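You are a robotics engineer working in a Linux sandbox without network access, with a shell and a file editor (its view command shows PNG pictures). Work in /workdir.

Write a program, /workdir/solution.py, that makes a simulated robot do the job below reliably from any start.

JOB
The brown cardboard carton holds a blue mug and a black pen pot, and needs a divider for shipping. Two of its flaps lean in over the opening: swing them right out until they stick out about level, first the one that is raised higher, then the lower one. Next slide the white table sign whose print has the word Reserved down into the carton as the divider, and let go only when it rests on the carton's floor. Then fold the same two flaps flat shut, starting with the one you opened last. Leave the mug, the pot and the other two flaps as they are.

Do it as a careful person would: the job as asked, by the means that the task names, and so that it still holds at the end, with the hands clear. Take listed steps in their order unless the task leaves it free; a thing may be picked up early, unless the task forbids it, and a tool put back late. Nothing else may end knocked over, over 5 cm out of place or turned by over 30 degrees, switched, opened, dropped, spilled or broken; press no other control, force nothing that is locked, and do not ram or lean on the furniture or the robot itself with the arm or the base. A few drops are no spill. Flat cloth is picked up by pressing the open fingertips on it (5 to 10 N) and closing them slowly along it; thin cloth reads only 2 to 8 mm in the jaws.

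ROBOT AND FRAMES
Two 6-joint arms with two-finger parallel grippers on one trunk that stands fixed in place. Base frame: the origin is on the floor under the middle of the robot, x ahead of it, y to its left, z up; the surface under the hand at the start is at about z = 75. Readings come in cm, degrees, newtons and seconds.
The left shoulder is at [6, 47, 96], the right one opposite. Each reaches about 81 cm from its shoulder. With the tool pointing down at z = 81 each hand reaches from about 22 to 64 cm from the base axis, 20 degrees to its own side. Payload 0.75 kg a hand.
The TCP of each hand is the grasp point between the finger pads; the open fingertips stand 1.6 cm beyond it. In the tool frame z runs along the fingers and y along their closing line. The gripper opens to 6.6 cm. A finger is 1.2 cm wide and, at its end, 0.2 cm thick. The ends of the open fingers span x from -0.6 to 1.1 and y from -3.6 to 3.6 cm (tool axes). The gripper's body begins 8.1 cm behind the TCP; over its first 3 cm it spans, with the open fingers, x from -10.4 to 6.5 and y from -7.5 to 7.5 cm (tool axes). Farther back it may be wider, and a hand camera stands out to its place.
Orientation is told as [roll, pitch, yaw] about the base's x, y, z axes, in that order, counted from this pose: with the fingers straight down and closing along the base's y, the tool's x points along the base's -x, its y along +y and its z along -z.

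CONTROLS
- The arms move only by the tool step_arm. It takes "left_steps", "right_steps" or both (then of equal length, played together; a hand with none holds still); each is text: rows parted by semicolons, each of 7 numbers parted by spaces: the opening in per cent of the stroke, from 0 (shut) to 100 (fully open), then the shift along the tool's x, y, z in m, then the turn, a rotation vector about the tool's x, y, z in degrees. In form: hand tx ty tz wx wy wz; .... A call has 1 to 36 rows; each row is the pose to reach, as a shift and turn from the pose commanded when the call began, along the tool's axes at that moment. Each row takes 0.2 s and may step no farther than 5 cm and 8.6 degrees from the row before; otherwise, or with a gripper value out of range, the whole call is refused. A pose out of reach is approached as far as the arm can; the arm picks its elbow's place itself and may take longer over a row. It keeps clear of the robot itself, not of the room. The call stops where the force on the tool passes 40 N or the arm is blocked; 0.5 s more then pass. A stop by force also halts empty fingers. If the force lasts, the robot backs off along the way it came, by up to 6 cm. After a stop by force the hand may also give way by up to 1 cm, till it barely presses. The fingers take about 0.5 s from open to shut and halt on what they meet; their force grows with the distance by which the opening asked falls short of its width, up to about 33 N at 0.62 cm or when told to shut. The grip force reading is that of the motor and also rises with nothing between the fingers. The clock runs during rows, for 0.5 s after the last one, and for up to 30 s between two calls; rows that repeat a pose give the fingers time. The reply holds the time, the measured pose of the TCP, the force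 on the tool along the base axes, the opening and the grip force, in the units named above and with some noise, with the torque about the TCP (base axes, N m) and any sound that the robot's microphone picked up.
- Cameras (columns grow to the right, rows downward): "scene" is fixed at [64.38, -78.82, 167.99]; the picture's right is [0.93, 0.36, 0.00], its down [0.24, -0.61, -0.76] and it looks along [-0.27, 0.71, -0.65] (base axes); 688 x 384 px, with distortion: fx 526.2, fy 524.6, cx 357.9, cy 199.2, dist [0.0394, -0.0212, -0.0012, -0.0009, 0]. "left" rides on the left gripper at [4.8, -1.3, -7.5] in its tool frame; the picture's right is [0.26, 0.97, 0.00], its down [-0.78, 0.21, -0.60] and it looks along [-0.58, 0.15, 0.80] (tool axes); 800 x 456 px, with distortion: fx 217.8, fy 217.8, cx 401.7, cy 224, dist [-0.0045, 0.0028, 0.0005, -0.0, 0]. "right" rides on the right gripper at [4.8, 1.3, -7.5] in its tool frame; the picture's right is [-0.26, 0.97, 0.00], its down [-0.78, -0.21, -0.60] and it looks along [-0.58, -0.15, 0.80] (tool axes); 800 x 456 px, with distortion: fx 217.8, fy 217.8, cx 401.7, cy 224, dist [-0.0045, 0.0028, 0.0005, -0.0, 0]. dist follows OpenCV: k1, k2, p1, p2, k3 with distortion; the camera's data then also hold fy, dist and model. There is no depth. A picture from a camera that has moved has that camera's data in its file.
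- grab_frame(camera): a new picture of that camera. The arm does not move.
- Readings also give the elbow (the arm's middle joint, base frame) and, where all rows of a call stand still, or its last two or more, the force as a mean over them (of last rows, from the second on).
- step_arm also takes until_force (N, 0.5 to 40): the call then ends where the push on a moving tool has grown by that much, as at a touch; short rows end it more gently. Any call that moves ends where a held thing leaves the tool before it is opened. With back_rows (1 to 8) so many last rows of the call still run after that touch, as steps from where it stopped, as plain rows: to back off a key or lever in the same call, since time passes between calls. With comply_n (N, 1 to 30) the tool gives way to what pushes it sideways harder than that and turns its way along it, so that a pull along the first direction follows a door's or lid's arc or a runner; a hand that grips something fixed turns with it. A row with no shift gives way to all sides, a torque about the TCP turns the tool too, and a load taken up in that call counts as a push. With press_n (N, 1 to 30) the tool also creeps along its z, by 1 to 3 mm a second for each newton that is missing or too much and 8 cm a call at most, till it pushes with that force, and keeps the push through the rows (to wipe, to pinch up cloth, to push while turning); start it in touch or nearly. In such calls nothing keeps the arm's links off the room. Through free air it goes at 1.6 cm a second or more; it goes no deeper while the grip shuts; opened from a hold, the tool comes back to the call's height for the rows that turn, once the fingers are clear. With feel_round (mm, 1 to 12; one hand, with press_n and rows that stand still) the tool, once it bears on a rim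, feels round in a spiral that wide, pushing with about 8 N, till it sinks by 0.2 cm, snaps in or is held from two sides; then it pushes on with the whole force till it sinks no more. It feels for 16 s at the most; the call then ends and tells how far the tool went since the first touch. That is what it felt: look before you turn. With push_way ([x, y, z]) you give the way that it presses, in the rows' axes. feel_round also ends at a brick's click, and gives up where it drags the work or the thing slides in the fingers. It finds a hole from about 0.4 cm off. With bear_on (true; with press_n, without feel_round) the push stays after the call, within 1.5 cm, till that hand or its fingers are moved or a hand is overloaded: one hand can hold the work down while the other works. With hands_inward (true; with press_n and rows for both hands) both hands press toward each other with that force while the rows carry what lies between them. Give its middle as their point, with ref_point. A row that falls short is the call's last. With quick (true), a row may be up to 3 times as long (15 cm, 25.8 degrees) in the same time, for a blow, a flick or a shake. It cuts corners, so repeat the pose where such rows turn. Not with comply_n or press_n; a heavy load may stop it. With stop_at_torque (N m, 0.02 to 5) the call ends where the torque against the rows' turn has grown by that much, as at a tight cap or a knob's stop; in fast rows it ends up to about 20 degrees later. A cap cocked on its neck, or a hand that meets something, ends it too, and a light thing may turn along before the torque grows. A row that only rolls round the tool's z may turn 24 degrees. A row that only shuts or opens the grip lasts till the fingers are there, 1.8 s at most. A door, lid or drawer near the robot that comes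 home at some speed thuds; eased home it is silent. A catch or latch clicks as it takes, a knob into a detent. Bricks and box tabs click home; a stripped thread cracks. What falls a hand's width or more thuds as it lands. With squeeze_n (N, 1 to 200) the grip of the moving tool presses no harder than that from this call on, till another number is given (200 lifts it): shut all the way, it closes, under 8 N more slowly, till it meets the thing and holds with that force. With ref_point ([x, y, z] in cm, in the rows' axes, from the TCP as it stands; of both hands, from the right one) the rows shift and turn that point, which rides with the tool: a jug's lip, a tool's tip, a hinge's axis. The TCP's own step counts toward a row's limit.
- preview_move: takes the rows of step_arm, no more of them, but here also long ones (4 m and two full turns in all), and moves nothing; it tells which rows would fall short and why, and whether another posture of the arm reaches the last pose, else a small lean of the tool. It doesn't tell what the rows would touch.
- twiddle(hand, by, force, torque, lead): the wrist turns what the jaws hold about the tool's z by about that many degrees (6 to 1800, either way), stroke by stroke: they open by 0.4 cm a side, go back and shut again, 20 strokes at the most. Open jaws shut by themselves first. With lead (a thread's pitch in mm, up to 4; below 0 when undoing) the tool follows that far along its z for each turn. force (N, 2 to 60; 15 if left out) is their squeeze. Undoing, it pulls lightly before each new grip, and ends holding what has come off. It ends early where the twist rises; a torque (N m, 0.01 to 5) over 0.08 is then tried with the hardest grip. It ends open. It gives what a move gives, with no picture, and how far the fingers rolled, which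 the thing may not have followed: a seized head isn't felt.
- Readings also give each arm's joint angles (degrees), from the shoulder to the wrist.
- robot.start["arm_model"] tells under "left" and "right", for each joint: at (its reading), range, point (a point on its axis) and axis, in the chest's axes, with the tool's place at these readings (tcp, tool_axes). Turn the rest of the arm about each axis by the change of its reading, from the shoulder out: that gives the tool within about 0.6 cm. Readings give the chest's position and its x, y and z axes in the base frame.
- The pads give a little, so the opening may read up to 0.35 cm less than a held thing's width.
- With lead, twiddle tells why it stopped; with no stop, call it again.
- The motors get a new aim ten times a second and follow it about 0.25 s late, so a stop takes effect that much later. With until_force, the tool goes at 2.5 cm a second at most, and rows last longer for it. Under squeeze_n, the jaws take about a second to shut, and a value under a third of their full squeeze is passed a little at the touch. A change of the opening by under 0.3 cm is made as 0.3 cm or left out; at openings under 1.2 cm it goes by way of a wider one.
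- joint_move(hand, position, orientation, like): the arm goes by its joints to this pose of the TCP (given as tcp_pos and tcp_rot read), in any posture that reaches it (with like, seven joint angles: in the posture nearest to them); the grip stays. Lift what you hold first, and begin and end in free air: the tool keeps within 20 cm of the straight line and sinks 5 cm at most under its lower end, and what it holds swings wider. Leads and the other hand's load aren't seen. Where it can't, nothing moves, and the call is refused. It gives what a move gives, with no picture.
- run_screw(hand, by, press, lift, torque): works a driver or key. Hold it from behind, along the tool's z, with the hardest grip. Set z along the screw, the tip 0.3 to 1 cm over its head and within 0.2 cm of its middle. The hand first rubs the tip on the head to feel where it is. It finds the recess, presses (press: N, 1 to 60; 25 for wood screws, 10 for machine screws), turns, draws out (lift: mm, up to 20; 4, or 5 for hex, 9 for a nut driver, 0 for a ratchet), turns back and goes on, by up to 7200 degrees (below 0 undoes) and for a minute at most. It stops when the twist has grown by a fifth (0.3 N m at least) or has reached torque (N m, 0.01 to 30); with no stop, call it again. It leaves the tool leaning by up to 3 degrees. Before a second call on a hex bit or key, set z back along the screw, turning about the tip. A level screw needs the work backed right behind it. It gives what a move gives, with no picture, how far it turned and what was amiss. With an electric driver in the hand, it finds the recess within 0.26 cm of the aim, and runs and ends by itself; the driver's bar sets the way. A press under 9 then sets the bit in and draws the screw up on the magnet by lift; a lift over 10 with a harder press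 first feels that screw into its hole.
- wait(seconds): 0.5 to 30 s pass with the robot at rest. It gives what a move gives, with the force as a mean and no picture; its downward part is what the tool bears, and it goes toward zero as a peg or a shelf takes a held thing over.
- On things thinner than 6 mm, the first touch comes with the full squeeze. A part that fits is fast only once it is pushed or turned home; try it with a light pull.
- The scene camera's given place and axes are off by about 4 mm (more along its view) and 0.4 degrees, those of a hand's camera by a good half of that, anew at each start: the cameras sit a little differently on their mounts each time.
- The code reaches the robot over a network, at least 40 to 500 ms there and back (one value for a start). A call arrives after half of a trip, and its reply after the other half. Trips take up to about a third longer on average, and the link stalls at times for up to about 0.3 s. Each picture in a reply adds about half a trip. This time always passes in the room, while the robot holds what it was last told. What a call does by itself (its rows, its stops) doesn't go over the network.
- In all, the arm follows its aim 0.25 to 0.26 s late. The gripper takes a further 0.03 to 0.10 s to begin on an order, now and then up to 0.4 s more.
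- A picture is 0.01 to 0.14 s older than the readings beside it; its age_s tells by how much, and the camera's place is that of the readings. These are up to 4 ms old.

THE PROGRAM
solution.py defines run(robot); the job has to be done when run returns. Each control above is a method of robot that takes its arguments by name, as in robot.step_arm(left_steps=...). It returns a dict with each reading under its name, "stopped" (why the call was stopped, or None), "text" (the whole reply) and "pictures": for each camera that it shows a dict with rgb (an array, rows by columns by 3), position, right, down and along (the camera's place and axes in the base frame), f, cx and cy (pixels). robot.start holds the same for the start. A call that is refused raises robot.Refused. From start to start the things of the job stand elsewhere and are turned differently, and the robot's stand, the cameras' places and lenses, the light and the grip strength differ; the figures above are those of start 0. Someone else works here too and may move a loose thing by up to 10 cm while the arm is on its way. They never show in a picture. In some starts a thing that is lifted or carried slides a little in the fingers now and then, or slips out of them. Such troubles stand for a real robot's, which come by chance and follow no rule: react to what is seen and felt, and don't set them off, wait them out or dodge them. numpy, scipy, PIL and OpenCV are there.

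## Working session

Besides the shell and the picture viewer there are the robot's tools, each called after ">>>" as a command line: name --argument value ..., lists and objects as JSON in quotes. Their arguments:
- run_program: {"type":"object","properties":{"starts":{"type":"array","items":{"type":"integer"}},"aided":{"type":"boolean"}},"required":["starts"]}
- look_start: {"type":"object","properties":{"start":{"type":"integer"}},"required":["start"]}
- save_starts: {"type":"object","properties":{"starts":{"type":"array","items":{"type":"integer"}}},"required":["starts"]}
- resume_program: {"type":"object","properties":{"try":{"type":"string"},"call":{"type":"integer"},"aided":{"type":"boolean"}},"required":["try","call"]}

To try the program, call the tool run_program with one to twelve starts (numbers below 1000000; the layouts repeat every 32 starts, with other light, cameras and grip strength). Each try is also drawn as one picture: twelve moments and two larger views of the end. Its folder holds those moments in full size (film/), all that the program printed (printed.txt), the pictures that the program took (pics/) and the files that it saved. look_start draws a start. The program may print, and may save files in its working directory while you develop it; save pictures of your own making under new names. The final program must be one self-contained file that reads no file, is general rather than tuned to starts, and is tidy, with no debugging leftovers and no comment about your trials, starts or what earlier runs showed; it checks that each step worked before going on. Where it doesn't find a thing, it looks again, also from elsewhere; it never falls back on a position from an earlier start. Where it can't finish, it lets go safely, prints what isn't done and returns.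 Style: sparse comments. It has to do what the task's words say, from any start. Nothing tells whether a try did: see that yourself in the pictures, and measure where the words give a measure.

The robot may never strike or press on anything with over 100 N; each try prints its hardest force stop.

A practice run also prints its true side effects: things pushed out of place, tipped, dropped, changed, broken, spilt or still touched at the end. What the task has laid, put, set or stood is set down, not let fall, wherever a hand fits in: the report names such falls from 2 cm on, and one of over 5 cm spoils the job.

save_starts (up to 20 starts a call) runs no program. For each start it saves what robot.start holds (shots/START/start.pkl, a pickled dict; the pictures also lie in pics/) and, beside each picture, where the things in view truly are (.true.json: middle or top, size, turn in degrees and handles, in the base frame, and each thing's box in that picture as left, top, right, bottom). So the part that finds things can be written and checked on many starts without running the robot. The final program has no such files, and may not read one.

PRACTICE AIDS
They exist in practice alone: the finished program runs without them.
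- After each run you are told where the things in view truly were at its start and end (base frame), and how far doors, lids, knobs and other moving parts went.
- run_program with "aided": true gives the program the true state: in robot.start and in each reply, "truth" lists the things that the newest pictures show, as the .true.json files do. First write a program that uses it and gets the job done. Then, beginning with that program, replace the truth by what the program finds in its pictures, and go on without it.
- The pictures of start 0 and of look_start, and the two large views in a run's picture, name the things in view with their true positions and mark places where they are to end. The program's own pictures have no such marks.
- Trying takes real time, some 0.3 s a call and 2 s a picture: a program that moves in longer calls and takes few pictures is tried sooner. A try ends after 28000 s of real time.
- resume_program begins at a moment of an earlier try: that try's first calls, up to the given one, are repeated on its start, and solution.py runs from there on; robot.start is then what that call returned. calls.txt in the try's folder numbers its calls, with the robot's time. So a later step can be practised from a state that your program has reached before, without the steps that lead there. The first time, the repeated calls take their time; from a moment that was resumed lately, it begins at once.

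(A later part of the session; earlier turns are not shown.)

```bash
cd /workdir && cat dev/p4_see.py dev/p5_move.py
```

```text
# ---------------------------------------------------------------- seeing

def camera_pose(picture):
    T = shift(*picture['position'])
    T[:3, :3] = Rotation.from_matrix(np.transpose([picture[key] for key in ('right', 'down', 'along')])).as_matrix()
    return T


class View:
    """An undistorted picture, its camera's pose, and how far that pose may be off."""
    WAYS = 12

    def __init__(self, picture, doubt, pose=None):
        self.pose = camera_pose(picture) if pose is None else pose
        self.doubt = np.repeat(doubt, 3)
        self.focal = np.array([picture['f'], picture.get('fy', picture['f'])])
        self.middle = np.array([picture['cx'], picture['cy']])
        K = np.array([[self.focal[0], 0, self.middle[0]], [0, self.focal[1], self.middle[1]], [0, 0, 1]])
        self.size = picture['rgb'].shape[1::-1]
        maps = cv2.initUndistortRectifyMap(K, np.array(picture.get('dist', np.zeros(5))), None, K, self.size, cv2.CV_32FC1)
        self.rgb = cv2.remap(picture['rgb'], *maps, cv2.INTER_LINEAR, borderMode=cv2.BORDER_REPLICATE)
        red, green, blue = cv2.split(self.rgb.astype(np.float32) + 10)
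        self.light = cv2.GaussianBlur(np.log((red + green + blue) / 3), (0, 0), 0.7)
        self.warmth = np.log(cv2.GaussianBlur(red, (0, 0), 1.1) / cv2.GaussianBlur(blue, (0, 0), 1.1))
        self.tone = np.dstack([self.light, self.warmth])
        red, green, blue = (np.log(cv2.GaussianBlur(c, (0, 0), 0.9) + 15) for c in (red, green, blue))
        ridge = cv2.morphologyEx(blue + 0.9 * red - 1.9 * green, cv2.MORPH_TOPHAT, np.ones((25, 25), np.uint8))
        self.purple = np.clip((ridge - 0.035) / 0.11, 0, 1) * np.clip((self.light - 3.1) / 0.5, 0, 1)
        self.free = np.zeros(self.light.shape, np.uint8)
        self.free[3:-3, 3:-3] = 1
        self.fitted = self._edges = None

    def hide(self, middles, radii):
        """Leave out the parts of the picture that these balls cover."""
        u, v = np.meshgrid(*(np.arange(1.5, n, 4) for n in self.size))
        rays = np.dstack([(np.dstack([u, v]) - self.middle) / self.focal, np.ones_like(u)])
        local = carry(inv(self.pose), middles)
        far = np.linalg.norm(local, axis=1)
        outside = far > radii + 1.5
        cosines = rays @ (local / far[:, None])[outside].T / np.linalg.norm(rays, axis=2, keepdims=True)
        covered = (cosines > np.sqrt(1 - (radii / far)[outside] ** 2)).any(2)
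        self.free[cv2.resize(covered.astype(np.uint8), self.size, interpolation=cv2.INTER_NEAREST) > 0] = 0

    def pixels(self, points, pose=None):
        local = carry(inv(self.pose if pose is None else pose).astype(points.dtype), points)
        depth = np.maximum(local[..., 2:], 0.01)
        return np.clip(local[..., :2] / depth * self.focal + self.middle, -2000, 3000), depth[..., 0]

    def nearest(self, at):
        """Row and column indices, clipped to the picture."""
        return tuple(np.clip(at[..., k] + 0.5, 0, self.size[k] - 1).astype(np.int32) for k in (1, 0))

    def sample(self, image, at):
        flat = at.reshape(-1, at.shape[-2], 2).astype(np.float32)
        return cv2.remap(image, flat, None, cv2.INTER_LINEAR, borderMode=cv2.BORDER_REPLICATE).reshape(at.shape[:-1] + image.shape[2:])

    def edges(self):
        """For each direction, how much more than by chance a straight edge runs near each pixel."""
        if self._edges is None:
            dx, dy = (cv2.Sobel(self.tone, cv2.CV_32F, *order) / 8 for order in ((1, 0), (0, 1)))
            layers = []
            for way in np.arange(self.WAYS) * np.pi / self.WAYS:
                c, s = np.cos(way), np.sin(way)
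                run, across = (cv2.line(np.zeros((13, 13), np.float32), (round(6 - n * a), round(6 - n * b)),
                                        (round(6 + n * a), round(6 + n * b)), 1.0) for n, a, b in ((6, c, s), (3, -s, c)))
                step = np.abs(cv2.filter2D(c * dy - s * dx, -1, run / run.sum()))
                step -= 2 * np.abs(cv2.filter2D(c * dx + s * dy, -1, run / run.sum()))
                step = np.maximum(step.max(-1), 0) ** 2
                strength = cv2.dilate(step / (step + 0.012 ** 2), across.astype(np.uint8))
                strength = cv2.GaussianBlur(strength, (0, 0), 1.5)
                layers.append((strength - 0.15 - 0.5 * cv2.blur(strength, (31, 31))) * self.free)
            self._edges = np.array(layers)
        return self._edges


def in_sight(points, eye, faces):
    """Which points no face hides from the eye; each face is flat along its own x."""
    clear = np.ones(np.broadcast_shapes(points.shape, eye.shape)[:-1], bool)
    for T, half, _ in faces:
        p, e = (np.moveaxis(v.astype(np.float32) @ T[:3, :3].T + T[:3, 3], -1, 0) for v in (points, eye))
        t = p[0] / (p[0] - e[0] + 1e-6)
        clear &= ((np.abs(p[0]) < 0.4) | (t < 0) | (t > 1)
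                  | (np.abs(p[1] + t * (e[1] - p[1])) > half[1]) | (np.abs(p[2] + t * (e[2] - p[2])) > half[2]))
    return clear


def dots(lines, count):
    """Points spread along lines, and a second point a little farther along for each."""
    t = ((np.arange(count) + 0.5) / count)[:, None]
    a, b = lines[:, :1], lines[:, 1:]
    return (a + t * (b - a)).reshape(-1, 3), (a + (t + 0.01) * (b - a)).reshape(-1, 3)


def edge_score(view, poses, lines, faces, count=6):
    """How well the picture shows the lines of a thing at each of the poses."""
    points, ahead = dots(lines, count)
    cameras = (inv(poses) @ view.pose).astype(np.float32)
    at, depth = view.pixels(points.astype(np.float32), cameras)
    run = view.pixels(ahead.astype(np.float32), cameras)[0] - at
    way = np.round(np.arctan2(run[..., 1], run[..., 0]) * View.WAYS / np.pi).astype(np.int32) % View.WAYS
    length = np.minimum(np.hypot(run[..., 0], run[..., 1]) * 100, 160) / count
    seen = in_sight(points, cameras[..., None, :3, 3], faces)
    return (view.edges()[(way,) + view.nearest(at)] * length * seen).sum(-1)


def fit(outline, state, doubt, views, reaches=(9, 6, 4, 3, 2), count=10):
    """Bring a thing's lines onto the edges in the pictures by changing its state and the cameras' poses.

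    Returns the state, its remaining doubt, the cameras' poses and the share of the lines that was found.
    """
    n = len(state)
    scale = np.concatenate([doubt] + [view.doubt for view in views])
    x = np.zeros(len(scale))

    def now(x):
        v = x * scale
        return state + v[:n], [view.pose @ twist(v[n + 6 * k:n + 6 * k + 6]) for k, view in enumerate(views)]

    for reach in np.repeat(reaches, 2):
        current, cameras = now(x)
        lines, darker, faces = outline(current)
        points, ahead = dots(lines, count)
        darker = points + np.repeat(darker, count, 0)
        nudged = np.array([dots(outline(current + 0.01 * step)[0], count)[0] for step in np.diag(doubt)])
        rows, errors, weights, shares = [], [], [], []
        for k, (view, camera) in enumerate(zip(views, cameras)):
            at, depth = view.pixels(points, camera)
            run = view.pixels(ahead, camera)[0] - at
            length = np.linalg.norm(run, axis=1) + 1e-9
            run /= length[:, None]
            normal = run[:, ::-1] * [-1, 1]
            seen = in_sight(points, camera[:3, 3], faces) & (view.free[view.nearest(at)] > 0) & (depth > 3)
            offsets = np.arange(-reach - 1, reach + 1.1, 0.5)
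            grid = (at[:, None, None] + offsets[:, None, None] * normal[:, None, None]
                    + np.arange(-3, 4)[:, None] * run[:, None, None])
            tone = view.sample(view.tone, grid.reshape(len(at), -1, 2)).reshape(grid.shape).mean(2)
            slope = (tone[:, 4:] - tone[:, :-4]) / 2
            offsets = offsets[2:-2]
            strength = np.linalg.norm(slope, axis=-1)
            peak = np.pad((strength[:, 1:-1] >= strength[:, 2:]) & (strength[:, 1:-1] >= strength[:, :-2]), ((0, 0), (1, 1)))
            polarity = ((view.pixels(darker, camera)[0] - at) * normal).sum(1, keepdims=True)
            peak &= polarity * slope[..., 0] < 1e-9
            merit = peak * strength / (strength + 0.03) * np.exp(-(offsets / reach) ** 2)
            best = merit.argmax(1)
            strength = (strength * peak)[np.arange(len(at)), best] ** 2
            found = strength / (strength + 0.012 ** 2) * seen
            J = np.zeros((len(at), len(x)))
            J[:, :n] = ((view.pixels(nudged, camera)[0] - at) * normal).sum(-1).T / 0.01
            moved = np.array([camera @ twist(0.01 * step) for step in np.diag(view.doubt)])
            J[:, n + 6 * k:n + 6 * k + 6] = ((view.pixels(points, moved)[0] - at) * normal).sum(-1).T / 0.01
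            extent = np.minimum(length * 100 / count, 12) / 12
            noise = np.hypot(0.7, 0.15 * view.focal[0] / depth)
            rows.append(J / noise[:, None])
            errors.append(offsets[best] / noise)
            weights.append(found * extent * 0.4)
            shares.append([(found * extent * (np.abs(errors[-1]) < 1.6)).sum(), (seen * extent).sum()])
        J, error, weight = np.vstack(rows), np.concatenate(errors), np.concatenate(weights)
        step = np.zeros(len(x))
        for _ in range(4):
            w = weight / (1 + ((error - J @ step) / (0.4 * reach)) ** 2) ** 2
            H = J.T @ (J * w[:, None]) + np.eye(len(x))
            step = np.linalg.solve(H, J.T @ (w * error) - x)
        x += step
    current, cameras = now(x)
    return current, np.sqrt(np.diag(np.linalg.inv(H)))[:n] * doubt, cameras, np.array(shares)


def carton_outline(state):
    carton = Carton(*state)
    a, b, h = Carton.HALF_X, Carton.HALF_Y, Carton.HEIGHT
    foot = carry(carton.pose, np.array([[a, -b, 0], [a, b, 0], [-a, b, 0], [-a, -b, 0]]))
    lines = [[p, q] for p, q in zip(foot, np.roll(foot, 1, 0))] + [[p, p + (h - 0.5) * UP] for p in foot]
    for i, (_, _, _, half, length) in enumerate(Carton.FLAPS):
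        corners = carry(carton.flap(i), np.array([[0, -half, 0], [0, -half, length], [0, half, length], [0, half, 0]]))
        lines += [[p, q] for p, q in zip(corners, np.roll(corners, 1, 0))]
    return np.array(lines), np.zeros((len(lines), 3)), carton.faces()


def desk_outline(state):
    desk = Desk(*state)
    turns = np.radians(np.arange(0, 361, 30))
    rim = np.c_[Desk.RADIUS * np.cos(turns), Desk.RADIUS * np.sin(turns), Desk.SHELF + 0 * turns]
    lines = list(zip(rim, rim[1:]))
    for a, b in Desk.SCREENS:
        lines += [([0, y, Desk.RAIL], [0, y, Desk.TOP - 2]) for y in (a, b)]
        lines += [([0, y, z], [0, (a + b) / 2, z]) for y in (a, b) for z in (Desk.RAIL, Desk.TOP)]
    lines += [([x, y, 0], [x, y + 40, 0]) for x in (-Desk.HALF, Desk.HALF) for y in range(-80, 120, 40)]
    return carry(desk.pose, np.array(lines, float)), np.zeros((len(lines), 3)), desk.faces()


def sign_outline(T, faces):
    """The borders of the sign's card and of its two bands."""
    a, (z0, z1, z2, z3) = Sign.HALF, Sign.BANDS
    lines = [([x, 0, z], [0, 0, z]) for z in Sign.BANDS for x in (-a, a)]
    lines += [([x, 0, low], [x, 0, high]) for x in (-a, a) for low, high in ((z0, 5.6), (5.6, z3))]
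    darker = np.outer([1, 1, -1, -1, 1, 1, -1, -1, 0, 0, 0, 0], 0.1 * T[:3, 2])
    return carry(T, np.array(lines, float)), darker, faces


def sign_score(view, poses, faces, slack=0):
    """How much of a pale card between two purple bands the picture shows at each pose."""
    columns = np.array([-11, -9.4, -7.5, -4, 0, 4, 7.5, 9.4, 11])
    rows = np.array([np.mean(Sign.BANDS[:2]), 3.2, 7.4, np.mean(Sign.BANDS[2:])])
    points = np.stack(np.broadcast_arrays(columns[:, None], 0, rows), -1).reshape(-1, 3)
    at = view.pixels(points.astype(np.float32), (inv(poses) @ view.pose).astype(np.float32))[0]
    at = at.reshape(len(poses), len(columns), len(rows), 2)
    pixel = view.nearest(at)
    purple = cv2.dilate(view.purple, np.ones((2 * slack + 1,) * 2, np.uint8))[pixel]
    along, up = at[:, -1, 1] - at[:, 0, 1], at[:, 4, 3] - at[:, 4, 0]
    tall = np.abs(along[:, 0] * up[:, 1] - along[:, 1] * up[:, 0]) / (np.hypot(*along.T) + 1e-6)
    light = view.light[pixel]
    flaw = view.purple[pixel][..., 1:3].mean(-1) + np.clip(2 * np.abs(light[..., 1] - light[..., 2]) - 0.3, 0, 1)
    flaw += np.clip(3 * (light[..., [0, 3]].min(-1) - light[..., 1:3].min(-1)), 0, 1)
    bands = 0.35 * (purple[..., 0] + purple[..., 3]) + 0.3 * np.minimum(purple[..., 0], purple[..., 3])
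    inside = np.maximum(bands - 0.6 * flaw * np.clip((tall - 8) / 12, 0, 1)[:, None], 0) - 0.2
    worth = np.where(np.abs(columns) < Sign.HALF, inside, -view.purple[pixel][..., [0, 3]].mean(-1))
    worth *= view.free[pixel].all(-1) * np.clip(tall / 20, 0.3, 1)[:, None]
    hopeful = np.flatnonzero((worth.max(1) > 0.1) | (len(poses) < 3000))
    worth[hopeful] *= in_sight(carry(poses[hopeful], points[1::4]), view.pose[:3, 3], faces)
    return worth.sum(1)


def edge_aside(view, T, along):
    """Seen from above, how far beside its place the sign's top edge runs near that point, and how clearly."""
    x = np.clip(along, -6, 6) + np.linspace(-3.5, 3.5, 15)
    X = grid((-3, 3.01, 0.1), (-0.15, 0.16, 0.05))
    y = X[:, :1] + X[:, 1:] * (x - along) + np.array([-0.15, 0, 0.15, -1.3, 1.3])[:, None, None]
    at = view.pixels(carry(T, np.stack(np.broadcast_arrays(x, y, Sign.HEIGHT), -1)))[0]
    pale = view.sample(0.5 * view.light - view.warmth, at)
    clear = np.percentile(pale[:3].mean(0) - pale[3:].max(0), 35, axis=1)
    return X[clear.argmax(), 0], clear.max()


def word_match(view, T, word='Reserved'):
    """How well some part of the sign's line of print matches the word."""
    side = np.sign((view.pose[:3, 3] - T[:3, 3]) @ T[:3, 1])
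    x, z = np.meshgrid(np.arange(-10, 10, 0.1) * -side, np.arange(6.9, 3.6, -0.1))
    strip = view.sample(view.light, view.pixels(carry(T, np.dstack([x, 0 * x, z])), view.fitted)[0])
    font = ImageFont.load_default(80)
    page = Image.new('L', (int(font.getlength(word)) + 24, 88), 255)
    ImageDraw.Draw(page).text((12, 72), word, 0, font, 'ls', stroke_width=1)

    def detail(image):
        image = cv2.GaussianBlur(image, (0, 0), 0.9)
        return image - cv2.blur(image, (15, 1))

    best = -1.0
    for width in np.geomspace(45, 85, 28):
        size = round(width), round(width * page.height / page.width)
        ink = cv2.resize(np.array(page, np.float32), size, interpolation=cv2.INTER_AREA)
        best = max(best, cv2.matchTemplate(detail(strip), detail(ink), cv2.TM_CCOEFF_NORMED).max())
    return best


def scores(score, X):
    return np.concatenate([score(X[k:k + 4000]) for k in range(0, len(X), 4000)])


def share(found):
    return found[:, 0].sum() / (found[:, 1].sum() + 5)


def search_carton(views, places, angles):
    """The place (x, y, yaw) at which the pictures best show a carton with about these flap angles."""
    lines, _, faces = carton_outline([0, 0, 0, *angles])
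    return places[scores(lambda X: sum(edge_score(view, on_desk(X) @ shift(z=-TABLE), lines, faces) for view in views),
                         places).argmax()]


def outline_score(view, lines, faces, count=10):
    """Like edge_score for one pose, but lines that fall together in the picture share their worth."""
    points, ahead = dots(lines, count)
    seen = in_sight(points, view.pose[:3, 3], faces)
    at = view.pixels(points[seen])[0]
    run = view.pixels(ahead[seen])[0] - at
    length, way = np.hypot(*run.T) * 100 / count + 1e-6, np.arctan2(run[:, 1], run[:, 0])
    x, y = np.moveaxis(at[:, None] - at, -1, 0)
    along, across = x * np.cos(way) + y * np.sin(way), x * np.sin(way) - y * np.cos(way)
    together = lack(np.abs(along) / length, 1) * np.exp(-(across / 5) ** 2) * np.cos(way[:, None] - way) ** 12
    edges = view.edges()[(np.round(way * View.WAYS / np.pi).astype(int) % View.WAYS,) + view.nearest(at)]
    return (edges * np.minimum(length, 16) * (1 + 1 / together.sum(1))).sum() / 2


def search_flap(views, carton, i, lo, hi):
    """The angle between lo and hi at which the pictures best show flap i, and its lead over other angles."""
    angles, totals = np.arange(max(lo, -90), hi, 2.0), []
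    for angle in angles:
        lines, _, faces = carton_outline(carton.with_flap(i, angle).state)
        totals.append(sum(outline_score(view, lines, faces) for view in views))
    best = angles[np.argmax(totals)]
    return best, max(totals) - np.max(totals, where=np.abs(angles - best) > 12, initial=0)


def turn_onto(view, carton):
    """Turn a camera whose aim is off by some degrees till its picture fits the carton."""
    lines, _, faces = carton_outline(carton.state)
    poses = view.pose @ np.array([twist(np.r_[0, 0, 0, turn]) for turn in grid(*[(-10.5, 11, 1.5)] * 2, (-10, 11, 2))])
    view.pose = poses[edge_score(view, view.pose @ inv(poses), lines, faces, 10).argmax()]


def fit_sign(views, T, doubt, faces):
    """The sign's pose near T, the share of its lines that was found and the doubt that is left."""
    loose = np.flatnonzero(np.asarray(doubt) > 0.5)
    span = 2.0 * np.asarray(doubt)[loose]

    def poses(X):
        V = np.zeros((len(X), 6))
        V[:, loose] = X
        return T @ shift(*V[:, :3].T) @ spin(2, V[:, 5]) @ spin(1, V[:, 4]) @ spin(0, V[:, 3])

    def cost(X):
        return 0.3 * ((X / span) ** 2).sum(1) - sum(sign_score(view, poses(X), faces, 1) for view in views)

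    start = poses(minimise(cost, -span, span, 60, 25, 0 * span)[0][None])[0]
    helpful = [view for view in views if sign_score(view, start[None], faces, 2)[0] > 0.8]
    if not helpful:
        return T, 0.0, np.asarray(doubt)
    state, left, cameras, found = fit(lambda v: sign_outline(T @ twist(v), faces), untwist(inv(T) @ start),
                                      np.asarray(doubt, float), helpful, (5, 4, 3, 2))
    for view, camera in zip(helpful, cameras):
        view.fitted = camera
    return T @ twist(state), share(found), left
# ---------------------------------------------------------------- moving

class Hand(Arm):
    """An arm under control. Its joints are the true ones: the readings plus offsets that the cameras tell."""
    PARK = np.array([-10.0, -35.0, 100.0, 0.0, 110.0, -10.0])
    DOWN = spin(1, 180)

    def __init__(self, robot, side):
        super().__init__(robot.start, side)
        self.robot, self.offset, self.opening, self.held = robot, np.zeros(6), self.OPEN, None
        self.read(robot.start)
        self.mount = inv(self.tool(self.q)) @ camera_pose(robot.start['pictures'][side])
        self.goal, self.way, self.trim = self.q, np.zeros(6), np.zeros(6)

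    def read(self, reply):
        T = shift(*reply[self.side + '_tcp_pos'])
        T[:3, :3] = Rotation.from_euler('xyz', reply[self.side + '_tcp_rot'], degrees=True).as_matrix()
        self.reading = T @ self.DOWN
        self.q = np.delete(reply[self.side + '_joint angles'], 2) + self.offset
        self.width, self.force = reply[self.side + '_width'], np.array(reply[self.side + '_contact_force'])

    def recalibrate(self, offset):
        self.q, self.goal, self.offset = self.q + offset - self.offset, self.goal + offset - self.offset, offset

    def body(self):
        return self.shape(self.opening if self.held is None else 0.4, self.held)

    def solids(self):
        return [block(middle, middle, padding=radius) for middle, radius in zip(*self.balls(self.q, self.shape(self.width)))]

    def command(self, q):
        """Joints to ask for so that the soft arm, with its sag and friction, ends up at q."""
        out = self.stretch(q)
        sag = np.array([0, 0.033 * out - 0.25, 0.33, 0, 0, 0])
        friction = np.array([0.2, 0.4 + 0.013 * out, 0.38, 0.18, 0.22, 0.18])
        return q - self.offset - sag + friction * self.way + self.trim

    def anchor(self):
        """Give an absolute command, so that the pose from which rows count is known."""
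        joints = self.command(self.goal)
        self.aim = self.tool(joints)
        turn = Rotation.from_matrix((self.aim @ self.DOWN)[:3, :3]).as_euler('xyz', degrees=True)
        try:
            self.read(self.robot.joint_move(hand=self.side, position=self.aim[:3, 3].tolist(), orientation=turn.tolist(),
                                            like=np.insert(joints, 2, 0).tolist()))
        except self.robot.Refused:
            self.aim = self.reading

    def send(self, commands, **options):
        """Play rows of joints. Returns why the call ended early, if it did."""
        poses = self.tool(np.array(commands))
        rows = ['%.1f %.5f %.5f %.5f %.3f %.3f %.3f' % (100 * self.opening / self.OPEN, *v[:3] / 100, *v[3:])
                for v in map(untwist, inv(self.aim) @ poses)]
        reply = self.robot.step_arm(**{self.side + '_steps': ';'.join(rows)}, **options)
        self.read(reply)
        self.aim = poses[-1]
        short = 'out of reach' in reply['text']
        if reply['stopped'] or short:
            self.aim, self.goal, self.way, self.trim = self.reading, self.q, np.zeros(6), np.zeros(6)
            if not reply['stopped']:
                self.anchor()
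            return reply['stopped'] or 'a pose was out of reach'

    def follow(self, path, pace=3.0, **options):
        """Go along a joint path by about pace cm a row. Returns why it ended early, if it did."""
        path = np.vstack([self.goal, path])
        T = self.tool(path)
        far, turn = np.transpose([apart(a, b) for a, b in zip(T, T[1:])])
        time = np.max([far / pace, turn / min(5.0, 2.2 * pace), np.abs(np.diff(path, axis=0)).max(1) / 7], 0)
        time = np.r_[0, np.cumsum(time + 1e-6)]
        beats = np.linspace(0, time[-1], int(np.ceil(time[-1])) + 1)[1:]
        steps = np.transpose([np.interp(beats, time, joint) for joint in path.T])
        for k in range(0, len(steps), 28):
            commands = []
            for q in steps[k:k + 28]:
                self.way += np.clip((q - self.goal) / 0.15, np.maximum(-1 - self.way, -1.2), np.minimum(1 - self.way, 1.2))
                self.goal = q
                commands.append(self.command(q))
            stopped = self.send(commands, **options)
            if stopped:
                return stopped

    def move(self, path, pace=3.0):
        stopped = self.follow(path, pace)
        if stopped:
            raise Setback('the %s arm was stopped: %s' % (self.side, stopped))

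    def line(self, T):
        """Joint path that takes the tool straight to T."""
        here = self.tool(self.goal)
        v = untwist(inv(here) @ T)
        return self.solve(np.array([here @ twist(v * t) for t in np.linspace(0, 1, 9)[1:]]))[0]

    def go(self, q, solids, pace=3.0):
        """Go to the joints q by a way that keeps clear of the solids."""
        if np.abs(q - self.goal).max() < 0.5:
            return
        best = None
        for seed in range(4):
            path, gap = plan_transit(self, self.goal, q, self.body(), solids, seed)
            margin = gap.min() - min(gap[0] - 0.3, gap[-1] - 0.3, 2.5)
            if best is None or margin > best[0]:
                best = margin, path
            if margin > 0:
                break
        if best[0] < -2.0:
            raise Setback('the %s arm has no free way' % self.side)
        self.trim = np.zeros(6)
        self.move(best[1], pace)

    def settle(self):
        """Trim the command till the joints are where they should be."""
        for _ in range(3):
            far, turn = apart(self.tool(self.q), self.tool(self.goal))
            if far < 0.3 and turn < 1.0:
                break
            error = self.q - self.goal
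            off = np.abs(error) > 0.2
            self.way = np.where(off, -np.sign(error), self.way)
            self.trim = np.clip(self.trim - 0.8 * error * off, -1.5, 1.5)
            self.send([self.command(self.goal)] * 2)

    def jaws(self, opening):
        if opening != self.opening:
            self.opening = opening
            self.send([self.command(self.goal)] * 4)
```

```bash
cd /workdir && cat dev/p6_job.py
```

```text
# ---------------------------------------------------------------- the job

class Job:
    OPEN = (98.0, 72.0)            # level; the second flap's fold goes no farther
    LEANING = (-45, -45, 3, 128)   # the flaps as the job describes them, to begin a search from
    STANDING = (2.0, 2.0, 0.05, 0.1, 0.1, 6.0)

    def __init__(self, robot):
        self.robot = robot
        self.hands = [Hand(robot, 'left'), Hand(robot, 'right')]
        self.scene, self.calibrated = camera_pose(robot.start['pictures']['scene']), False
        self.carton = self.desk = self.sign = None
        self.looks = 0

    # ---- what is known

    def other(self, hand):
        return self.hands[hand is self.hands[0]]

    def holder(self):
        return next((hand for hand in self.hands if hand.held is not None), None)

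    def sign_pose(self):
        holder = self.holder()
        return self.sign if holder is None else holder.tool(holder.q) @ holder.held

    def room(self):
        """Fixed obstacles; what has not been seen yet is given a wide berth."""
        solids = STAND + (self.desk.solids() if self.desk else [block([64, -200, 0], [200, 200, 110])])
        if self.sign is None:
            solids = solids + [block([0, -200, 0], [200, 200, TABLE + Sign.HEIGHT if self.carton else 104])]
        return solids

    def solids(self, hand):
        solids, other = self.room() + (self.carton.solids() if self.carton else []), self.other(hand)
        if self.sign is not None and hand.held is None:
            solids += Sign.solids(self.sign_pose())
        if self.carton and np.abs(other.goal - other.offset - Hand.PARK).max() > 10:
            solids += other.solids()
        return solids

    def faces(self):
        return self.carton.faces() + (self.desk.faces() if self.desk else [])

    # ---- looking

    def view(self, hand=None):
        """A new picture from that hand's camera or else from the scene camera."""
        name = hand.side if hand else 'scene'
        picture = self.robot.grab_frame(camera=name)['pictures'][name]
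        if hand is None:
            view = View(picture, (0.15, 0.1) if self.calibrated else (0.4, 0.4), self.scene)
        else:
            view = View(picture, (0.35, 0.7) if self.calibrated else (1.5, 3.0), hand.tool(hand.q) @ hand.mount)
            view.joints = hand.q - hand.offset
        view.hand = hand
        for each in self.hands:
            view.hide(*each.balls(each.q, each.shape(each.width)))
        return view

    def go(self, hand, q):
        hand.go(q, self.solids(hand), 3.0 if hand.held is None else 2.0)

    def park(self, hand):
        self.go(hand, Hand.PARK + hand.offset)

    def look(self, hands, points, far, facing=UP, earlier=(), faces=None):
        """Take a picture of the points with whichever of the hands can do it best."""
        self.looks += 1
        places = [view.pose[:3, 3] for view in earlier]
        plans = [plan_look(hand, points, far, facing, self.faces() if faces is None else faces, self.solids(hand), places, self.looks)
                 for hand in hands]
        best = np.argmin([cost for _, cost in plans])
        hand = hands[best]
        self.go(hand, plans[best][0])
        hand.opening = 0.0
        hand.send([hand.command(hand.goal)] * 3)
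        return self.view(hand)

    def look_at_carton(self, hand, earlier=()):
        corners = grid((-12, 13, 24), (-12, 13, 24), (6, 19, 12))
        return self.look([hand], carry(self.carton.pose, corners), 45, UP, earlier, [])

    def look_at_sign(self, hands, T, earlier=(), far=26):
        return self.look(hands, carry(T, grid((-10, 11, 10), (0, 1), (1.5, 11, 8.5))), far, T[:3, 1], earlier)

    def desk_spots(self):
        """Patches of the desk to look at in turn, each with the hand on its side."""
        for y, x in ((25, 45), (-20, 48), (55, 45), (-55, 45), (15, 58), (30, 32), (-25, 32), (0, 40)):
            yield self.hands[y < 0], grid((-10, 11, 20), (-18, 19, 18), (0, 1)) + [x, y, TABLE + 5]

    def find_carton(self):
        spots, view = self.desk_spots(), self.view()
        while True:
            place = search_carton([view], grid((28, 74, 2), (-56, 40, 2), (0, 360, 5)), self.LEANING)
            carton = Carton(*place, *self.LEANING)
            if view.hand:
                turn_onto(view, carton)
            for i in (0, 1):
                carton = carton.with_flap(i, search_flap([view], carton, i))
            state, _, _, found = fit(carton_outline, carton.state, np.array([3, 3, 6, 6, 6, 3, 3.0]), [view])
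            if share(found) > 0.7 and found[0, 0] > 50:
                self.carton = Carton(*state)
                return
            hand, spot = next(spots, (None, None))
            if hand is None:
                raise Trouble('the carton was not found')
            self.park(self.other(hand))
            view = self.look([hand], spot, 45, faces=[])

    def calibrate(self):
        """Find the joints' offsets and the scene camera's true pose from pictures of the carton."""
        views = [self.view()]
        for hand in self.hands:
            good = []
            for _ in range(6):
                view = self.look_at_carton(hand, [view for view in views if view.hand is hand])
                turn_onto(view, self.carton)
                _, _, (view.pose,), found = fit(carton_outline, self.carton.state, np.array([1e-3] * 3 + [2] * 4), [view])
                if share(found) > 0.7 and found[0, 0] > 35:
                    good.append(view)
                    views.append(view)
                if len(good) == 3:
                    break
            self.park(hand)
        views[0].doubt = np.repeat([1.5, 1.5], 3)
        state, _, cameras, _ = fit(carton_outline, self.carton.state, np.array([1e-3] * 3 + [3] * 4), views, (6, 4, 3, 2))
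        rim = shift(z=Carton.HEIGHT)
        measured = inv(np.array(cameras)) @ Carton(*state).pose @ rim
        doubt = np.r_[3, 3, 3, [0.4] * 6, [0.6, 0.6, 0.6, 3, 3, 3] * 2]

        def poses(x):
            offsets = dict(zip(self.hands, x[9:].reshape(2, 6)))
            return [view.hand.tool(view.joints + offsets[view.hand]) @ view.hand.mount if view.hand
                    else self.scene @ twist(x[3:9]) for view in views]

        def misfit(x):
            expected = inv(np.array(poses(x))) @ on_desk(state[:3] + x[:3]) @ rim
            errors = np.array([untwist(T) for T in inv(measured) @ expected]) / [0.4, 0.4, 0.4, 0.9, 0.9, 0.9]
            return np.r_[x / doubt, (errors / (1 + (errors / 3) ** 2) ** 0.25).ravel()]

        x = least_squares(misfit, 0 * doubt).x
        for view, pose in zip(views, poses(x)):
            view.pose, view.doubt = pose, np.repeat([0.35, 0.7], 3)
        for hand, offset in zip(self.hands, x[9:].reshape(2, 6)):
            hand.recalibrate(offset)
        self.carton = Carton(*state[:3] + x[:3], *state[3:])
        self.scene = views[0].pose = self.carton.pose @ rim @ inv(measured[0])
        self.calibrated = True
        return views

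    def find_desk(self, views):
        lines, _, faces = desk_outline([0, 0, 0])
        places = grid((60, 110, 1.0), (-70, 10, 1.0), (0, 1))
        totals = scores(lambda X: sum(edge_score(view, on_desk(X) @ shift(z=-TABLE), lines, faces) for view in views), places)
        self.desk = Desk(*fit(desk_outline, places[totals.argmax()], np.array([2, 2, 0.5]), views, (5, 4, 3))[0])

    def sign_candidates(self, views, places):
        """Poses of standing signs in the pictures, the clearest first."""
        places = places[distance(on_desk(places)[:, :3, 3] + 5 * UP, self.carton.solids()) > 2]
        faces = self.faces()
        totals = scores(lambda X: sum(np.maximum(sign_score(view, on_desk(X), faces, 3), -0.5) for view in views), places)
        for _ in range(3):
            place = places[totals.argmax()]
            if totals.max() < 1.0:
                return
            totals[np.hypot(*(places - place)[:, :2].T) < 9] = -9
            T, found, left = fit_sign(views, on_desk(place), self.STANDING, faces)
            if found > 0.6:
                yield T

    def inspect_sign(self, T, legible):
        """Look at a standing sign from close by. Returns its pose and how well it shows the word."""
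        views, match = [], 0.0
        for _ in range(3):
            view = self.look_at_sign([hand for hand in self.hands if np.linalg.norm(T[:3, 3] - hand.shoulder) < 95], T, views)
            views.append(view)
            for T in self.sign_candidates([view], grid((-12, 13, 1.2), (-12, 13, 1.2), (0, 180, 6)) + [*T[:2, 3], 0]):
                T, found, left = fit_sign(views + [self.view()], T, self.STANDING, self.faces())
                match = max(match, word_match(view, T))
                if found > 0.75 and left[:2].max() < 0.8 and match >= legible:
                    return T, match
                break
            self.park(self.other(view.hand))
        return (T, match) if match else (None, 0.0)

    def find_sign(self, views):
        """Search the part of the desk that the arms reach for the sign with the word on it."""
        places = grid((20, 85, 1.2), (-80, 80, 1.2), (0, 180, 6))
        places = places[(places[:, 0] < self.desk.pose[0, 3] - 3) & (np.hypot(places[:, 0], np.abs(places[:, 1]) - 47) < 82)]
        spots, read = self.desk_spots(), []
        while True:
            for T in self.sign_candidates(views, places):
                if all(apart(T, known)[0] > 8 for known, _ in read):
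                    T, match = self.inspect_sign(T, 0.6)
                    if T is not None:
                        read.append((T, match))
                    if match >= 0.6:
                        self.sign = T
                        return
            hand, spot = next(spots, (None, None))
            if hand is None:
                break
            self.park(self.other(hand))
            views = [self.view(), self.look([hand], spot, 40)]
        if not read:
            raise Trouble('the sign was not found')
        self.sign = max(read, key=lambda pair: pair[1])[0]

    def track_carton(self, views, flap=None):
        """Update the carton from the pictures; it may have been moved. Returns whether they show it well."""
        best = None
        for far in (0, 13):
            carton = self.carton
            if far:
                near = grid((-far, far + 1, 1.5), (-far, far + 1, 1.5), (-32, 33, 4)) + carton.state[:3]
                carton = Carton(*search_carton(views, near, carton.angles), *carton.angles)
            if flap is not None:
                carton = carton.with_flap(flap, search_flap(views, carton, flap))
            state, left, _, found = fit(carton_outline, carton.state, np.array([1.5, 1.5, 3, 4, 4, 2, 2.0]), views, (6, 4, 3, 2))
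            if best is None or found[:, 0].sum() > 1.1 * best[2][:, 0].sum():
                best = state, left, found
            if share(found) > 0.78:
                break
        state, left, found = best
        good = share(found) > 0.65 and found[:, 0].sum() > 40 and (flap is None or left[3 + flap] < 2.5)
        if good:
            self.carton = Carton(*state)
        return good

    def see_carton(self, hand, flap=None):
        views = []
        for _ in range(4):
            views.append(self.look_at_carton(hand, views))
            if self.track_carton(views + [self.view()], flap):
                return
            self.park(hand)
            hand = self.other(hand) if self.other(hand).held is None else hand
        raise Trouble('the carton cannot be made out')

    def survey(self):
        for hand in self.hands:
            hand.anchor()
            self.park(hand)
        self.find_carton()
        views = self.calibrate()
        self.find_desk(views)
        self.find_sign(views)

    # ---- the flaps

    def stroke(self, i, goal):
        """One stroke of flap i toward the goal. Returns the hand that made it."""
        before = self.carton
        _, hand, finger, path, end = plan_swing(self.hands, before, i, goal, self.room() + Sign.solids(self.sign))
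        self.park(self.other(hand))
        hand.jaws(Arm.OPEN * abs(finger))
        self.go(hand, path[0])
        hand.settle()
        self.track_carton([self.view(), self.view(hand)])
        if np.hypot(*(self.carton.state - before.state)[:2]) > 1.5:
            return hand
        self.carton = before.with_flap(i, max(end, -90))
        stopped = hand.follow(path[1:-3], 1.5) or hand.follow(path[-3:-1], 0.3)
        if stopped:
            self.carton = before.with_flap(i, np.interp(np.abs(path - hand.q).sum(1).argmin(), [1, 25], [before.angles[i], end]))
        else:
            hand.move(path[-1:], 1.0)
        return hand

    def swing(self, i, goal, slack):
        for _ in range(8):
            if (goal - self.carton.angles[i]) * np.sign(goal) < slack:
                return
            self.see_carton(self.stroke(i, goal - 1.5 * (goal < 0)), i)
        raise Trouble('a flap stays at %.0f degrees' % self.carton.angles[i])

    # ---- the sign

    def see_held(self, holder):
        """Measure how the sign sits in the hand, with the other hand's camera. Returns its pose."""
        views, T = [], self.sign_pose()
        for _ in range(3):
            views.append(self.look_at_sign([self.other(holder)], T, views, 30))
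            T, found, left = fit_sign(views + [self.view()], T, (1.5, 0.45, 1.5, 1.5, 7.0, 1.5), self.faces())
            if found > 0.7 and left[4] < 2.5:
                holder.held = inv(holder.tool(holder.q)) @ T
                break
        return T

    def grasp(self, hand, T):
        """From its place in front of the grip pose T, take hold of the sign."""
        hand.move(hand.line(T), 1.0)
        hand.settle()
        hand.jaws(0.0)
        if not 0.12 < hand.width < 1.0:
            hand.jaws(Arm.OPEN)
            hand.move(hand.line(T @ shift(z=-6)), 1.5)
            raise Setback('the fingers missed the sign')

    def pick(self):
        found = self.inspect_sign(self.sign, 0)[0]
        if found is None:
            self.sign = None
            self.find_sign([self.view()])
        else:
            self.sign = found
        _, hand, grip, placer, last_grip = plan_sign(self.hands, self.sign, self.carton, self.room())
        self.park(self.other(hand))
        hand.jaws(Arm.OPEN)
        self.go(hand, hand.solve(self.sign @ grip @ shift(z=-6))[0])
        hand.settle()
        self.view(hand), self.view()
        self.grasp(hand, self.sign @ grip)
        hand.held = inv(hand.tool(hand.q)) @ self.sign
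        self.view(hand)
        hand.move(hand.line(shift(z=0.6) @ hand.tool(hand.goal)), 0.5)
        hand.move(hand.line(way_out(self.sign, self.carton) @ hand.tool(hand.goal)), 1.0)
        hand.move(hand.line(shift(z=2.5) @ hand.tool(hand.goal)), 1.0)
        return hand, placer, last_grip

    def hand_over(self, giver, taker, grip):
        T = plan_handover(giver, giver.held, taker, grip, self.room() + self.carton.solids(), self.desk)[0]
        self.go(giver, giver.solve(T @ inv(giver.held))[0])
        T = self.see_held(giver)
        taker.jaws(Arm.OPEN)
        self.go(taker, taker.solve(T @ grip @ shift(z=-7))[0])
        taker.settle()
        self.grasp(taker, T @ grip)
        giver.held, taker.held = None, inv(taker.tool(taker.q)) @ T
        giver.jaws(4.0)
        giver.move(giver.line(giver.tool(giver.goal) @ shift(z=-6)), 1.5)

    def set_down(self, hand, place):
        """Lower the sign to that pose till it bears on what is under it, then let go."""
        T = place @ inv(hand.held)
        self.go(hand, hand.solve(shift(z=4) @ T)[0])
        hand.settle()
        hand.move(hand.line(shift(z=3) @ T), 0.5)
        heights = [hand.tool(hand.q)[2, 3] - T[2, 3]]
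        for step, z in enumerate(np.arange(2.5, -4, -0.5), 1):
            hand.move(hand.line(shift(z=z) @ T), 0.5)
            heights.append(hand.tool(hand.q)[2, 3] - T[2, 3])
            print('down', z, hand.tool(hand.q)[:3, 3] - T[:3, 3], hand.force)
            if heights[-1] - heights[0] + 0.5 * step > 0.8 and heights[-2] - heights[-1] < 0.3:
                break
        else:
            hand.move(hand.line(shift(z=4) @ T), 1.0)
            raise Setback('the sign did not come to rest')
        hand.move(hand.line(shift(z=z + 0.4) @ T), 0.5)
        self.view(hand)
        hand.jaws(3.5)
        hand.held, self.sign = None, on_desk(np.r_[place[:2, 3], np.degrees(np.arctan2(place[1, 0], place[0, 0]))]) @ shift(z=Carton.FLOOR)
        hand.move(hand.line(shift(z=heights[-1]) @ T @ shift(z=-5.5)), 1.0)

    def place_sign(self):
        hand, placer, grip = self.pick()
        if placer is not hand:
            self.hand_over(hand, placer, grip)
        self.see_held(placer)
        self.park(self.other(placer))
        self.track_carton([self.view()])
        self.set_down(placer, place_costs(placer, inv(placer.held)[None], self.carton, self.room(), 3000)[0][0])
        self.see_carton(placer)

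    def insist(self, step, *args):
        for attempt in range(4):
            try:
                return step(*args)
            except Setback as setback:
                print('setback:', setback)
                for hand in self.hands:
                    self.view(hand)
                self.view()
                if attempt == 3 or self.holder():
                    raise

    def run(self):
        self.insist(self.survey)
        order = np.argsort(-self.carton.angles[:2])
        for i in order:
            self.insist(self.swing, i, self.OPEN[i], 4.0)
        self.insist(self.place_sign)
        for i in order[::-1]:
            self.insist(self.swing, i, -90.0, 3.0)
        for hand in self.hands:
            self.park(hand)


def run(robot):
    Job(robot).run()
```

```bash
cd /workdir && cat dev/dbg.py dev/util.py build.sh t.sh; cat dev/t30.py; ls runs
```

```text
# ---- development harness
import pickle, time, traceback, functools
np.set_printoptions(linewidth=200, precision=1, suppress=True)
class Spy:
    def __init__(s, robot):
        s.r = robot; s.start = robot.start; s.Refused = robot.Refused; s.n = 0; s.t = 0; s.truth = {}; s.note(robot.start)
    def note(s, r):
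        s.t = r.get('t', s.t)
        for t in r.get('truth', []) or []:
            if t['name'] == 'table sign' and t['centre'][0] > 78: continue
            s.truth[t['name']] = t
    def __getattr__(s, k):
        def call(**kw):
            s.n += 1
            r = getattr(s.r, k)(**kw); s.note(r)
            extra = [l for l in r['text'].split('\n') if not l.startswith(('t:', 'left_', 'right_', 'chest', 'left joints', 'right joints'))]
            if k != 'grab_frame' and (r['stopped'] or extra): print('  !! call', s.n, k, extra)
            if k == 'step_arm' and PEEK[0] is not None:
                g = s.r.grab_frame(camera='scene'); s.note(g); s.n += 1
                side = 'left' if 'left_steps' in kw else 'right'
                print('        peek', s.truth.get('carton %s flap' % ('near', 'far')[PEEK[0]], {}).get('now'), np.array(r[side + '_contact_force']))
            return r
        return call
PEEK = [None]
VIEWS = []; EVENTS = []; INSTROKE = [None]
def vs_truth(job):
    t = job.robot.truth; out = ''
    if 'carton near flap' in t and 'carton far flap' in t and job.carton:
        a, b = np.array(t['carton near flap']['pivot']), np.array(t['carton far flap']['pivot'])
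        e = job.carton.state[:3] - [*((a + b) / 2)[:2], np.degrees(np.arctan2(*(b - a)[[1, 0]])) - 90]; e[2] = (e[2] + 180) % 360 - 180
        out += ' dC %s true %s' % (e, [t['carton %s flap' % k]['now'] for k in ('near', 'far', 'wall') if 'carton %s flap' % k in t])
    if 'table sign' in t and job.sign is not None:
        g = t['table sign']; S = job.sign_pose(); c = carry(S, np.array([[0, 0, 5.4]]))[0]
        out += ' dS %s yaw %.0f tilt %.0f/%s' % (c - g['centre'], (np.degrees(np.arctan2(S[1, 0], S[0, 0])) - g['yaw'] + 90) % 180 - 90, np.degrees(np.arccos(min(1, S[2, 2]))), g['tilt'])
    return out
def wrap(name):
    f = getattr(Job, name)
    @functools.wraps(f)
    def g(job, *a, **k):
        t0 = time.time(); r = 'raised'
        try:
            if name == 'track_carton' and job.robot.truth and INSTROKE[0] is not None : PEEK[0] = INSTROKE[0]
            if name == 'stroke': INSTROKE[0] = a[0]
            r = f(job, *a, **k); return r
        finally:
            if name == 'stroke': INSTROKE[0] = PEEK[0] = None
            C = job.carton.state if job.carton else None
            show = r if isinstance(r, (bool, np.bool_, str)) else getattr(r, 'side', '')
            print('%4d %4.0fs %s%s %s C %s%s [%.0fs]' % (job.robot.n, job.robot.t, name, tuple(round(x) for x in a if isinstance(x, (int, float, np.integer))), show, C, vs_truth(job), time.time() - t0))
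            EVENTS.append(dict(n=job.robot.n, name=name, carton=C, sign=job.sign_pose(), desk=job.desk and job.desk.pose, offsets=[h.offset for h in job.hands], q=[h.q for h in job.hands], held=[h.held for h in job.hands], truth=dict(job.robot.truth)))
            if name == 'calibrate': print('     offsets', [h.offset for h in job.hands], 'scene', untwist(inv(camera_pose(job.robot.start['pictures']['scene'])) @ job.scene), len(r))
            if name == 'find_desk': print('     desk', job.desk.pose[:2, 3])
    setattr(Job, name, g)
for _n in WRAP if 'WRAP' in globals() else [n for n in 'find_carton calibrate find_desk find_sign inspect_sign track_carton stroke see_held grasp pick hand_over set_down recover check_sign'.split() if hasattr(Job, n)]: wrap(_n)
_view = Job.view
def view(job, hand=None):
    v = _view(job, hand)
    VIEWS.append(dict(n=job.robot.n, cam=hand.side if hand else 'scene', pose=v.pose, doubt=v.doubt, q=[h.q for h in job.hands], width=[h.width for h in job.hands], carton=job.carton and job.carton.state, sign=job.sign_pose(), truth=dict(job.robot.truth)))
    return v
Job.view = view
def spy(name, fmt):
    f = globals()[name]
    def g(*a, **k):
        r = f(*a, **k); print('       ', name, fmt(r, a)); return r
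    globals()[name] = g
spy('word_match', lambda r, a: '%.2f' % r)
spy('fit_sign', lambda r, a: '%s share %.2f left %s' % (untwist(r[0]), r[1], r[2]))
spy('plan_swing', lambda r, a: 'cost %.1f %s finger %d to %.0f' % (r[0], r[1].side, r[2], r[4]))
spy('plan_sign', lambda r, a: 'cost %.1f %s %s %s %s' % (r[0], r[1].side, r[2][:3, 3], r[3].side, r[4] is not None and r[4][:3, 3]))
spy('plan_handover', lambda r, a: '%s cost %.1f' % (untwist(r[0]), r[1]))
_run = run
def run(robot):
    try: _run(Spy(robot))
    except Exception: print(traceback.format_exc()[-1200:])
    finally: pickle.dump((VIEWS, EVENTS), open('log.pkl', 'wb'))
import pickle,json,sys
sys.path.insert(0,'/workdir')
from mont import mont
def load(s):
    st=pickle.load(open(f'/workdir/shots/{s}/start.pkl','rb'))
    th={}
    for c in ['scene','left','right']:
        for t in json.load(open(f'/workdir/shots/{s}/pics/000_{c}.true.json'))['things']: th.setdefault(t['name'],t)
    return st,th
def true_carton(th):
    a,b=np.array(th['carton near flap']['pivot']),np.array(th['carton far flap']['pivot'])
    c=(a+b)/2; y=b-a
    yaw=np.degrees(np.arctan2(y[1],y[0]))-90
    if 'open carton' in th: c=(c+th['open carton']['centre'])/2
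    return np.array([c[0],c[1],(yaw+180)%360-180])
def proj(pic,P):
    v=P-pic['position']; x=v@pic['right']/(v@pic['along']); y=v@pic['down']/(v@pic['along'])
    k1,k2,p1,p2,k3=pic['dist']; r=x*x+y*y; f=1+k1*r+k2*r*r
    return np.stack([pic['f']*(x*f+2*p1*x*y+p2*(r+2*x*x))+pic['cx'],pic['fy']*(y*f+p1*(r+2*y*y)+2*p2*x*y)+pic['cy']],-1)
def bright(rgb,g=0.7): return (255*(rgb[...,::-1]/255.)**g).astype(np.uint8)
def draw(view,lines,faces,pose=None,col=(0,255,0),im=None):
    im=bright(view.rgb).copy() if im is None else im
    pose=view.pose if pose is None else pose
    P,_=dots(lines,24); at,d=view.pixels(P,pose); ok=in_sight(P,pose[:3,3],faces)&(d>2)
    for p in at[ok]: cv2.circle(im,tuple(int(round(v*16)) for v in p),10,col,-1,cv2.LINE_AA,4)
    return im
import glob,os
def load_run(d):
    """views (with .rec) and events of a run"""
    V,E=pickle.load(open(f'/workdir/runs/{d}/log.pkl','rb'))
    calls=[l.split() for l in open(f'/workdir/runs/{d}/calls.txt') if l[0].isdigit()]
    grabs=[int(c[0]) for c in calls if c[-1]=='grab_frame']
    pics=[p for p in sorted(glob.glob(f'/workdir/runs/{d}/pics/*.png')) if not os.path.basename(p).startswith('000')]
    assert len(pics)==len(grabs),(len(pics),len(grabs))
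    for v in V:
        v['file']=pics[grabs.index(v['n'])]; assert v['cam'] in v['file'][-12:]
    return V,E
ST0=pickle.load(open('/workdir/shots/0/start.pkl','rb'))
def make_view(v,start=None):
    j=json.load(open(v['file'][:-4]+'.json')); j['rgb']=cv2.imread(v['file'])[...,::-1].copy()
    view=View(j,(1,1),v['pose'].copy()); view.doubt=v['doubt']; view.hand=None if v['cam']=='scene' else v['cam']
    for side,q,w in zip(('left','right'),v['q'],v['width']):
        a=Arm(start or ST0,side); view.hide(*a.balls(q,a.shape(w)))
    return view
np.set_printoptions(linewidth=200, precision=1, suppress=True)
import time
desks=pickle.load(open('dev/desks.pkl','rb')); desks[24]=np.array([80.,-36.,0]); desks[25]=np.array([90.,-30.,0])
def true_sign(th):
    g=th['table sign']; return on_desk(np.array([*g['centre'][:2],g['yaw']]))
def real_sign(s):
    for c in ['scene','left','right']:
        for t in json.load(open(f'/workdir/shots/{s}/pics/000_{c}.true.json'))['things']:
            if t['name']=='table sign' and t['centre'][0]<desks[s][0]: return on_desk(np.array([*t['centre'][:2],t['yaw']]))
def layout(s):
    st,th=load(s); return st,[Arm(st,'left'),Arm(st,'right')],Carton(*true_carton(th),-35,-60,3,128),Desk(*desks[s]),real_sign(s)
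#!/bin/bash
cd /workdir
python3 - "$@" <<'P'
import sys
parts=[open('dev/%s.py'%n).read().rstrip('\n')+'\n' for n in 'p1_math p2_world p3_plan p4_see p5_move p6_job'.split()]
s='\n\n'.join(parts)
open('dev/all.py','w').write(s)
if 'final' not in sys.argv: s+=open('dev/dbg.py').read()
open('solution.py','w').write(s)
P
python3 -m pyflakes dev/all.py 2>/dev/null; python3 -c "import ast;ast.parse(open('solution.py').read())"
#!/bin/bash
cd /workdir; cat dev/p1_math.py dev/p2_world.py dev/p3_plan.py dev/p4_see.py dev/p5_move.py dev/p6_job.py dev/util.py dev/$1.py > /tmp/t_$1.py; python3 /tmp/t_$1.py "${@:2}"
import time
for s in eval(sys.argv[1]):
    t0=time.time()
    st,arms,C,D,S=layout(s); room=STAND+D.solids()
    far=room_needed(C,95,room,S if s!=8 else on_desk(np.array([50,60,0.])))
    if s==8: S=shift(y=12)@S
    C=Carton(*(C.pose@shift(y=far))[:2,3],*C.state[2:]); out='%2d far %.1f'%(s,far)
    def swing(C,i,goal,solids):
        global out
        out+=' |'
        for _ in range(4):
            c,arm,f,path,end=plan_swing(arms,C,i,goal,solids)
            out+=' %s%d>%.0f:%.1f'%(arm.side[0],f,end,c); C=C.with_flap(i,end)
            if abs(end-goal)<1: break
        return C.with_flap(i,max(goal,-90))
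    C=swing(C,0,95,room+Sign.solids(S)); C=swing(C,1,95,room+Sign.solids(S))
    c,h,g,p,g2=plan_sign(arms,S,C,room)
    out+=' | SIGN %.1f %s%s pick %.1f out %.0f'%(c,h.side[0],p.side[0],pick_costs(h,g[None],S,C,room)[0],np.linalg.norm(way_out(S,C)[:3,3]))
    S2=C.pose@shift(z=0.4)@spin(2,90)
    C=swing(C,1,-91.5,room+Sign.solids(S2)); C=swing(C,0,-91.5,room+Sign.solids(S2))
    print(out,'[%.0fs]'%(time.time()-t0),flush=True)
002_start1
004_start0
005_start0
006_start0
007_start1
008_start1
008_start13
008_start7
009_start1
010_start0
010_start2
010_start3
010_start4
010_start5
010_start6
```

```bash
cd /workdir && ls runs/010_start0 runs/010_start0/film; head -c 1500 runs/010_start0/calls.txt; tail -5 runs/010_start0/calls.txt; ls dev
```

```text
runs/010_start0:
calls.txt
film
film.png
log.pkl
pics
printed.txt
solution.py

runs/010_start0/film:
00_0s.png
01_29s.png
02_83s.png
03_143s.png
04_177s.png
05_218s.png
06_251s.png
07_312s.png
08_376s.png
09_397s.png
10_427s.png
11_444s.png
1 1.0 s joint_move
2 5.4 s step_arm
3 6.5 s joint_move
4 12.7 s step_arm
5 13.0 s grab_frame
6 17.9 s grab_frame
7 23.7 s step_arm
8 25.6 s step_arm
9 25.9 s grab_frame
10 29.4 s step_arm
11 30.9 s step_arm
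12 31.3 s grab_frame
13 36.1 s step_arm
14 37.6 s step_arm
15 38.0 s grab_frame
16 46.1 s step_arm
17 47.5 s step_arm
18 47.9 s grab_frame
19 56.6 s step_arm
20 59.9 s step_arm
21 65.9 s step_arm
22 67.6 s step_arm
23 68.0 s grab_frame
24 74.0 s step_arm
25 75.5 s step_arm
26 75.8 s grab_frame
27 82.8 s step_arm
28 84.2 s step_arm
29 84.7 s grab_frame
30 93.1 s step_arm
31 109.1 s step_arm
32 110.6 s step_arm
33 111.0 s grab_frame
34 111.7 s grab_frame
35 115.8 s step_arm
36 117.2 s step_arm
37 117.6 s grab_frame
38 118.4 s grab_frame
39 125.8 s step_arm
40 133.0 s step_arm
41 135.3 s step_arm
42 136.6 s step_arm
43 136.9 s grab_frame
44 137.4 s grab_frame
45 142.2 s step_arm
46 142.6 s grab_frame
47 145.1 s step_arm
48 145.4 s grab_frame
49 147.0 s step_arm
50 147.4 s grab_frame
51 153.8 s step_arm
52 155.6 s step_arm
53 156.0 s grab_frame
54 156.6 s grab_frame
55 168.0 s step_arm
56 170.1 s step_arm
57 176.7 s step_arm
58 177.0 s grab_frame
59 177.6 s grab_frame
60 184.0 s step_arm
61 184.3 s grab_frame
62 186.6 s step_arm
63 186.9 s grab_frame
64 188.6 s step_arm
65 188.9 s grab_frame
66 193.9 s step_arm
67 195.7 s step_arm
68 196.1 s grab_frame
69 196.7 s grab_frame
70 210.7 s step_arm
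71 217.8 s step_arm
72 218.1 s grab_frame
73 218.7 s grab_frame
74 223.3 s step_arm
162 434.1 s step_arm
163 435.9 s step_arm
164 436.3 s grab_frame
165 436.9 s grab_frame
166 444.3 s step_arm
all.py
base.py
dbg.py
desks.pkl
e1.py
e2.py
e3.py
e4.py
handerr.pkl
kin.py
p1_math.py
p2_world.py
p3_plan.py
p4_see.py
p5_move.py
p6_job.py
strips.pkl
t10.py
t11.py
t12.py
t13.py
t14.py
t15.py
t16.py
t17.py
t18.py
t19.py
t2.py
t20.py
t21.py
t22.py
t23.py
t24.py
t25.py
t26.py
t27.py
t28.py
t29.py
t3.py
t30.py
t31.py
t32.py
t4.py
t5.py
t6.py
t7.py
t8.py
t9.py
t_kin.py
util.py
```

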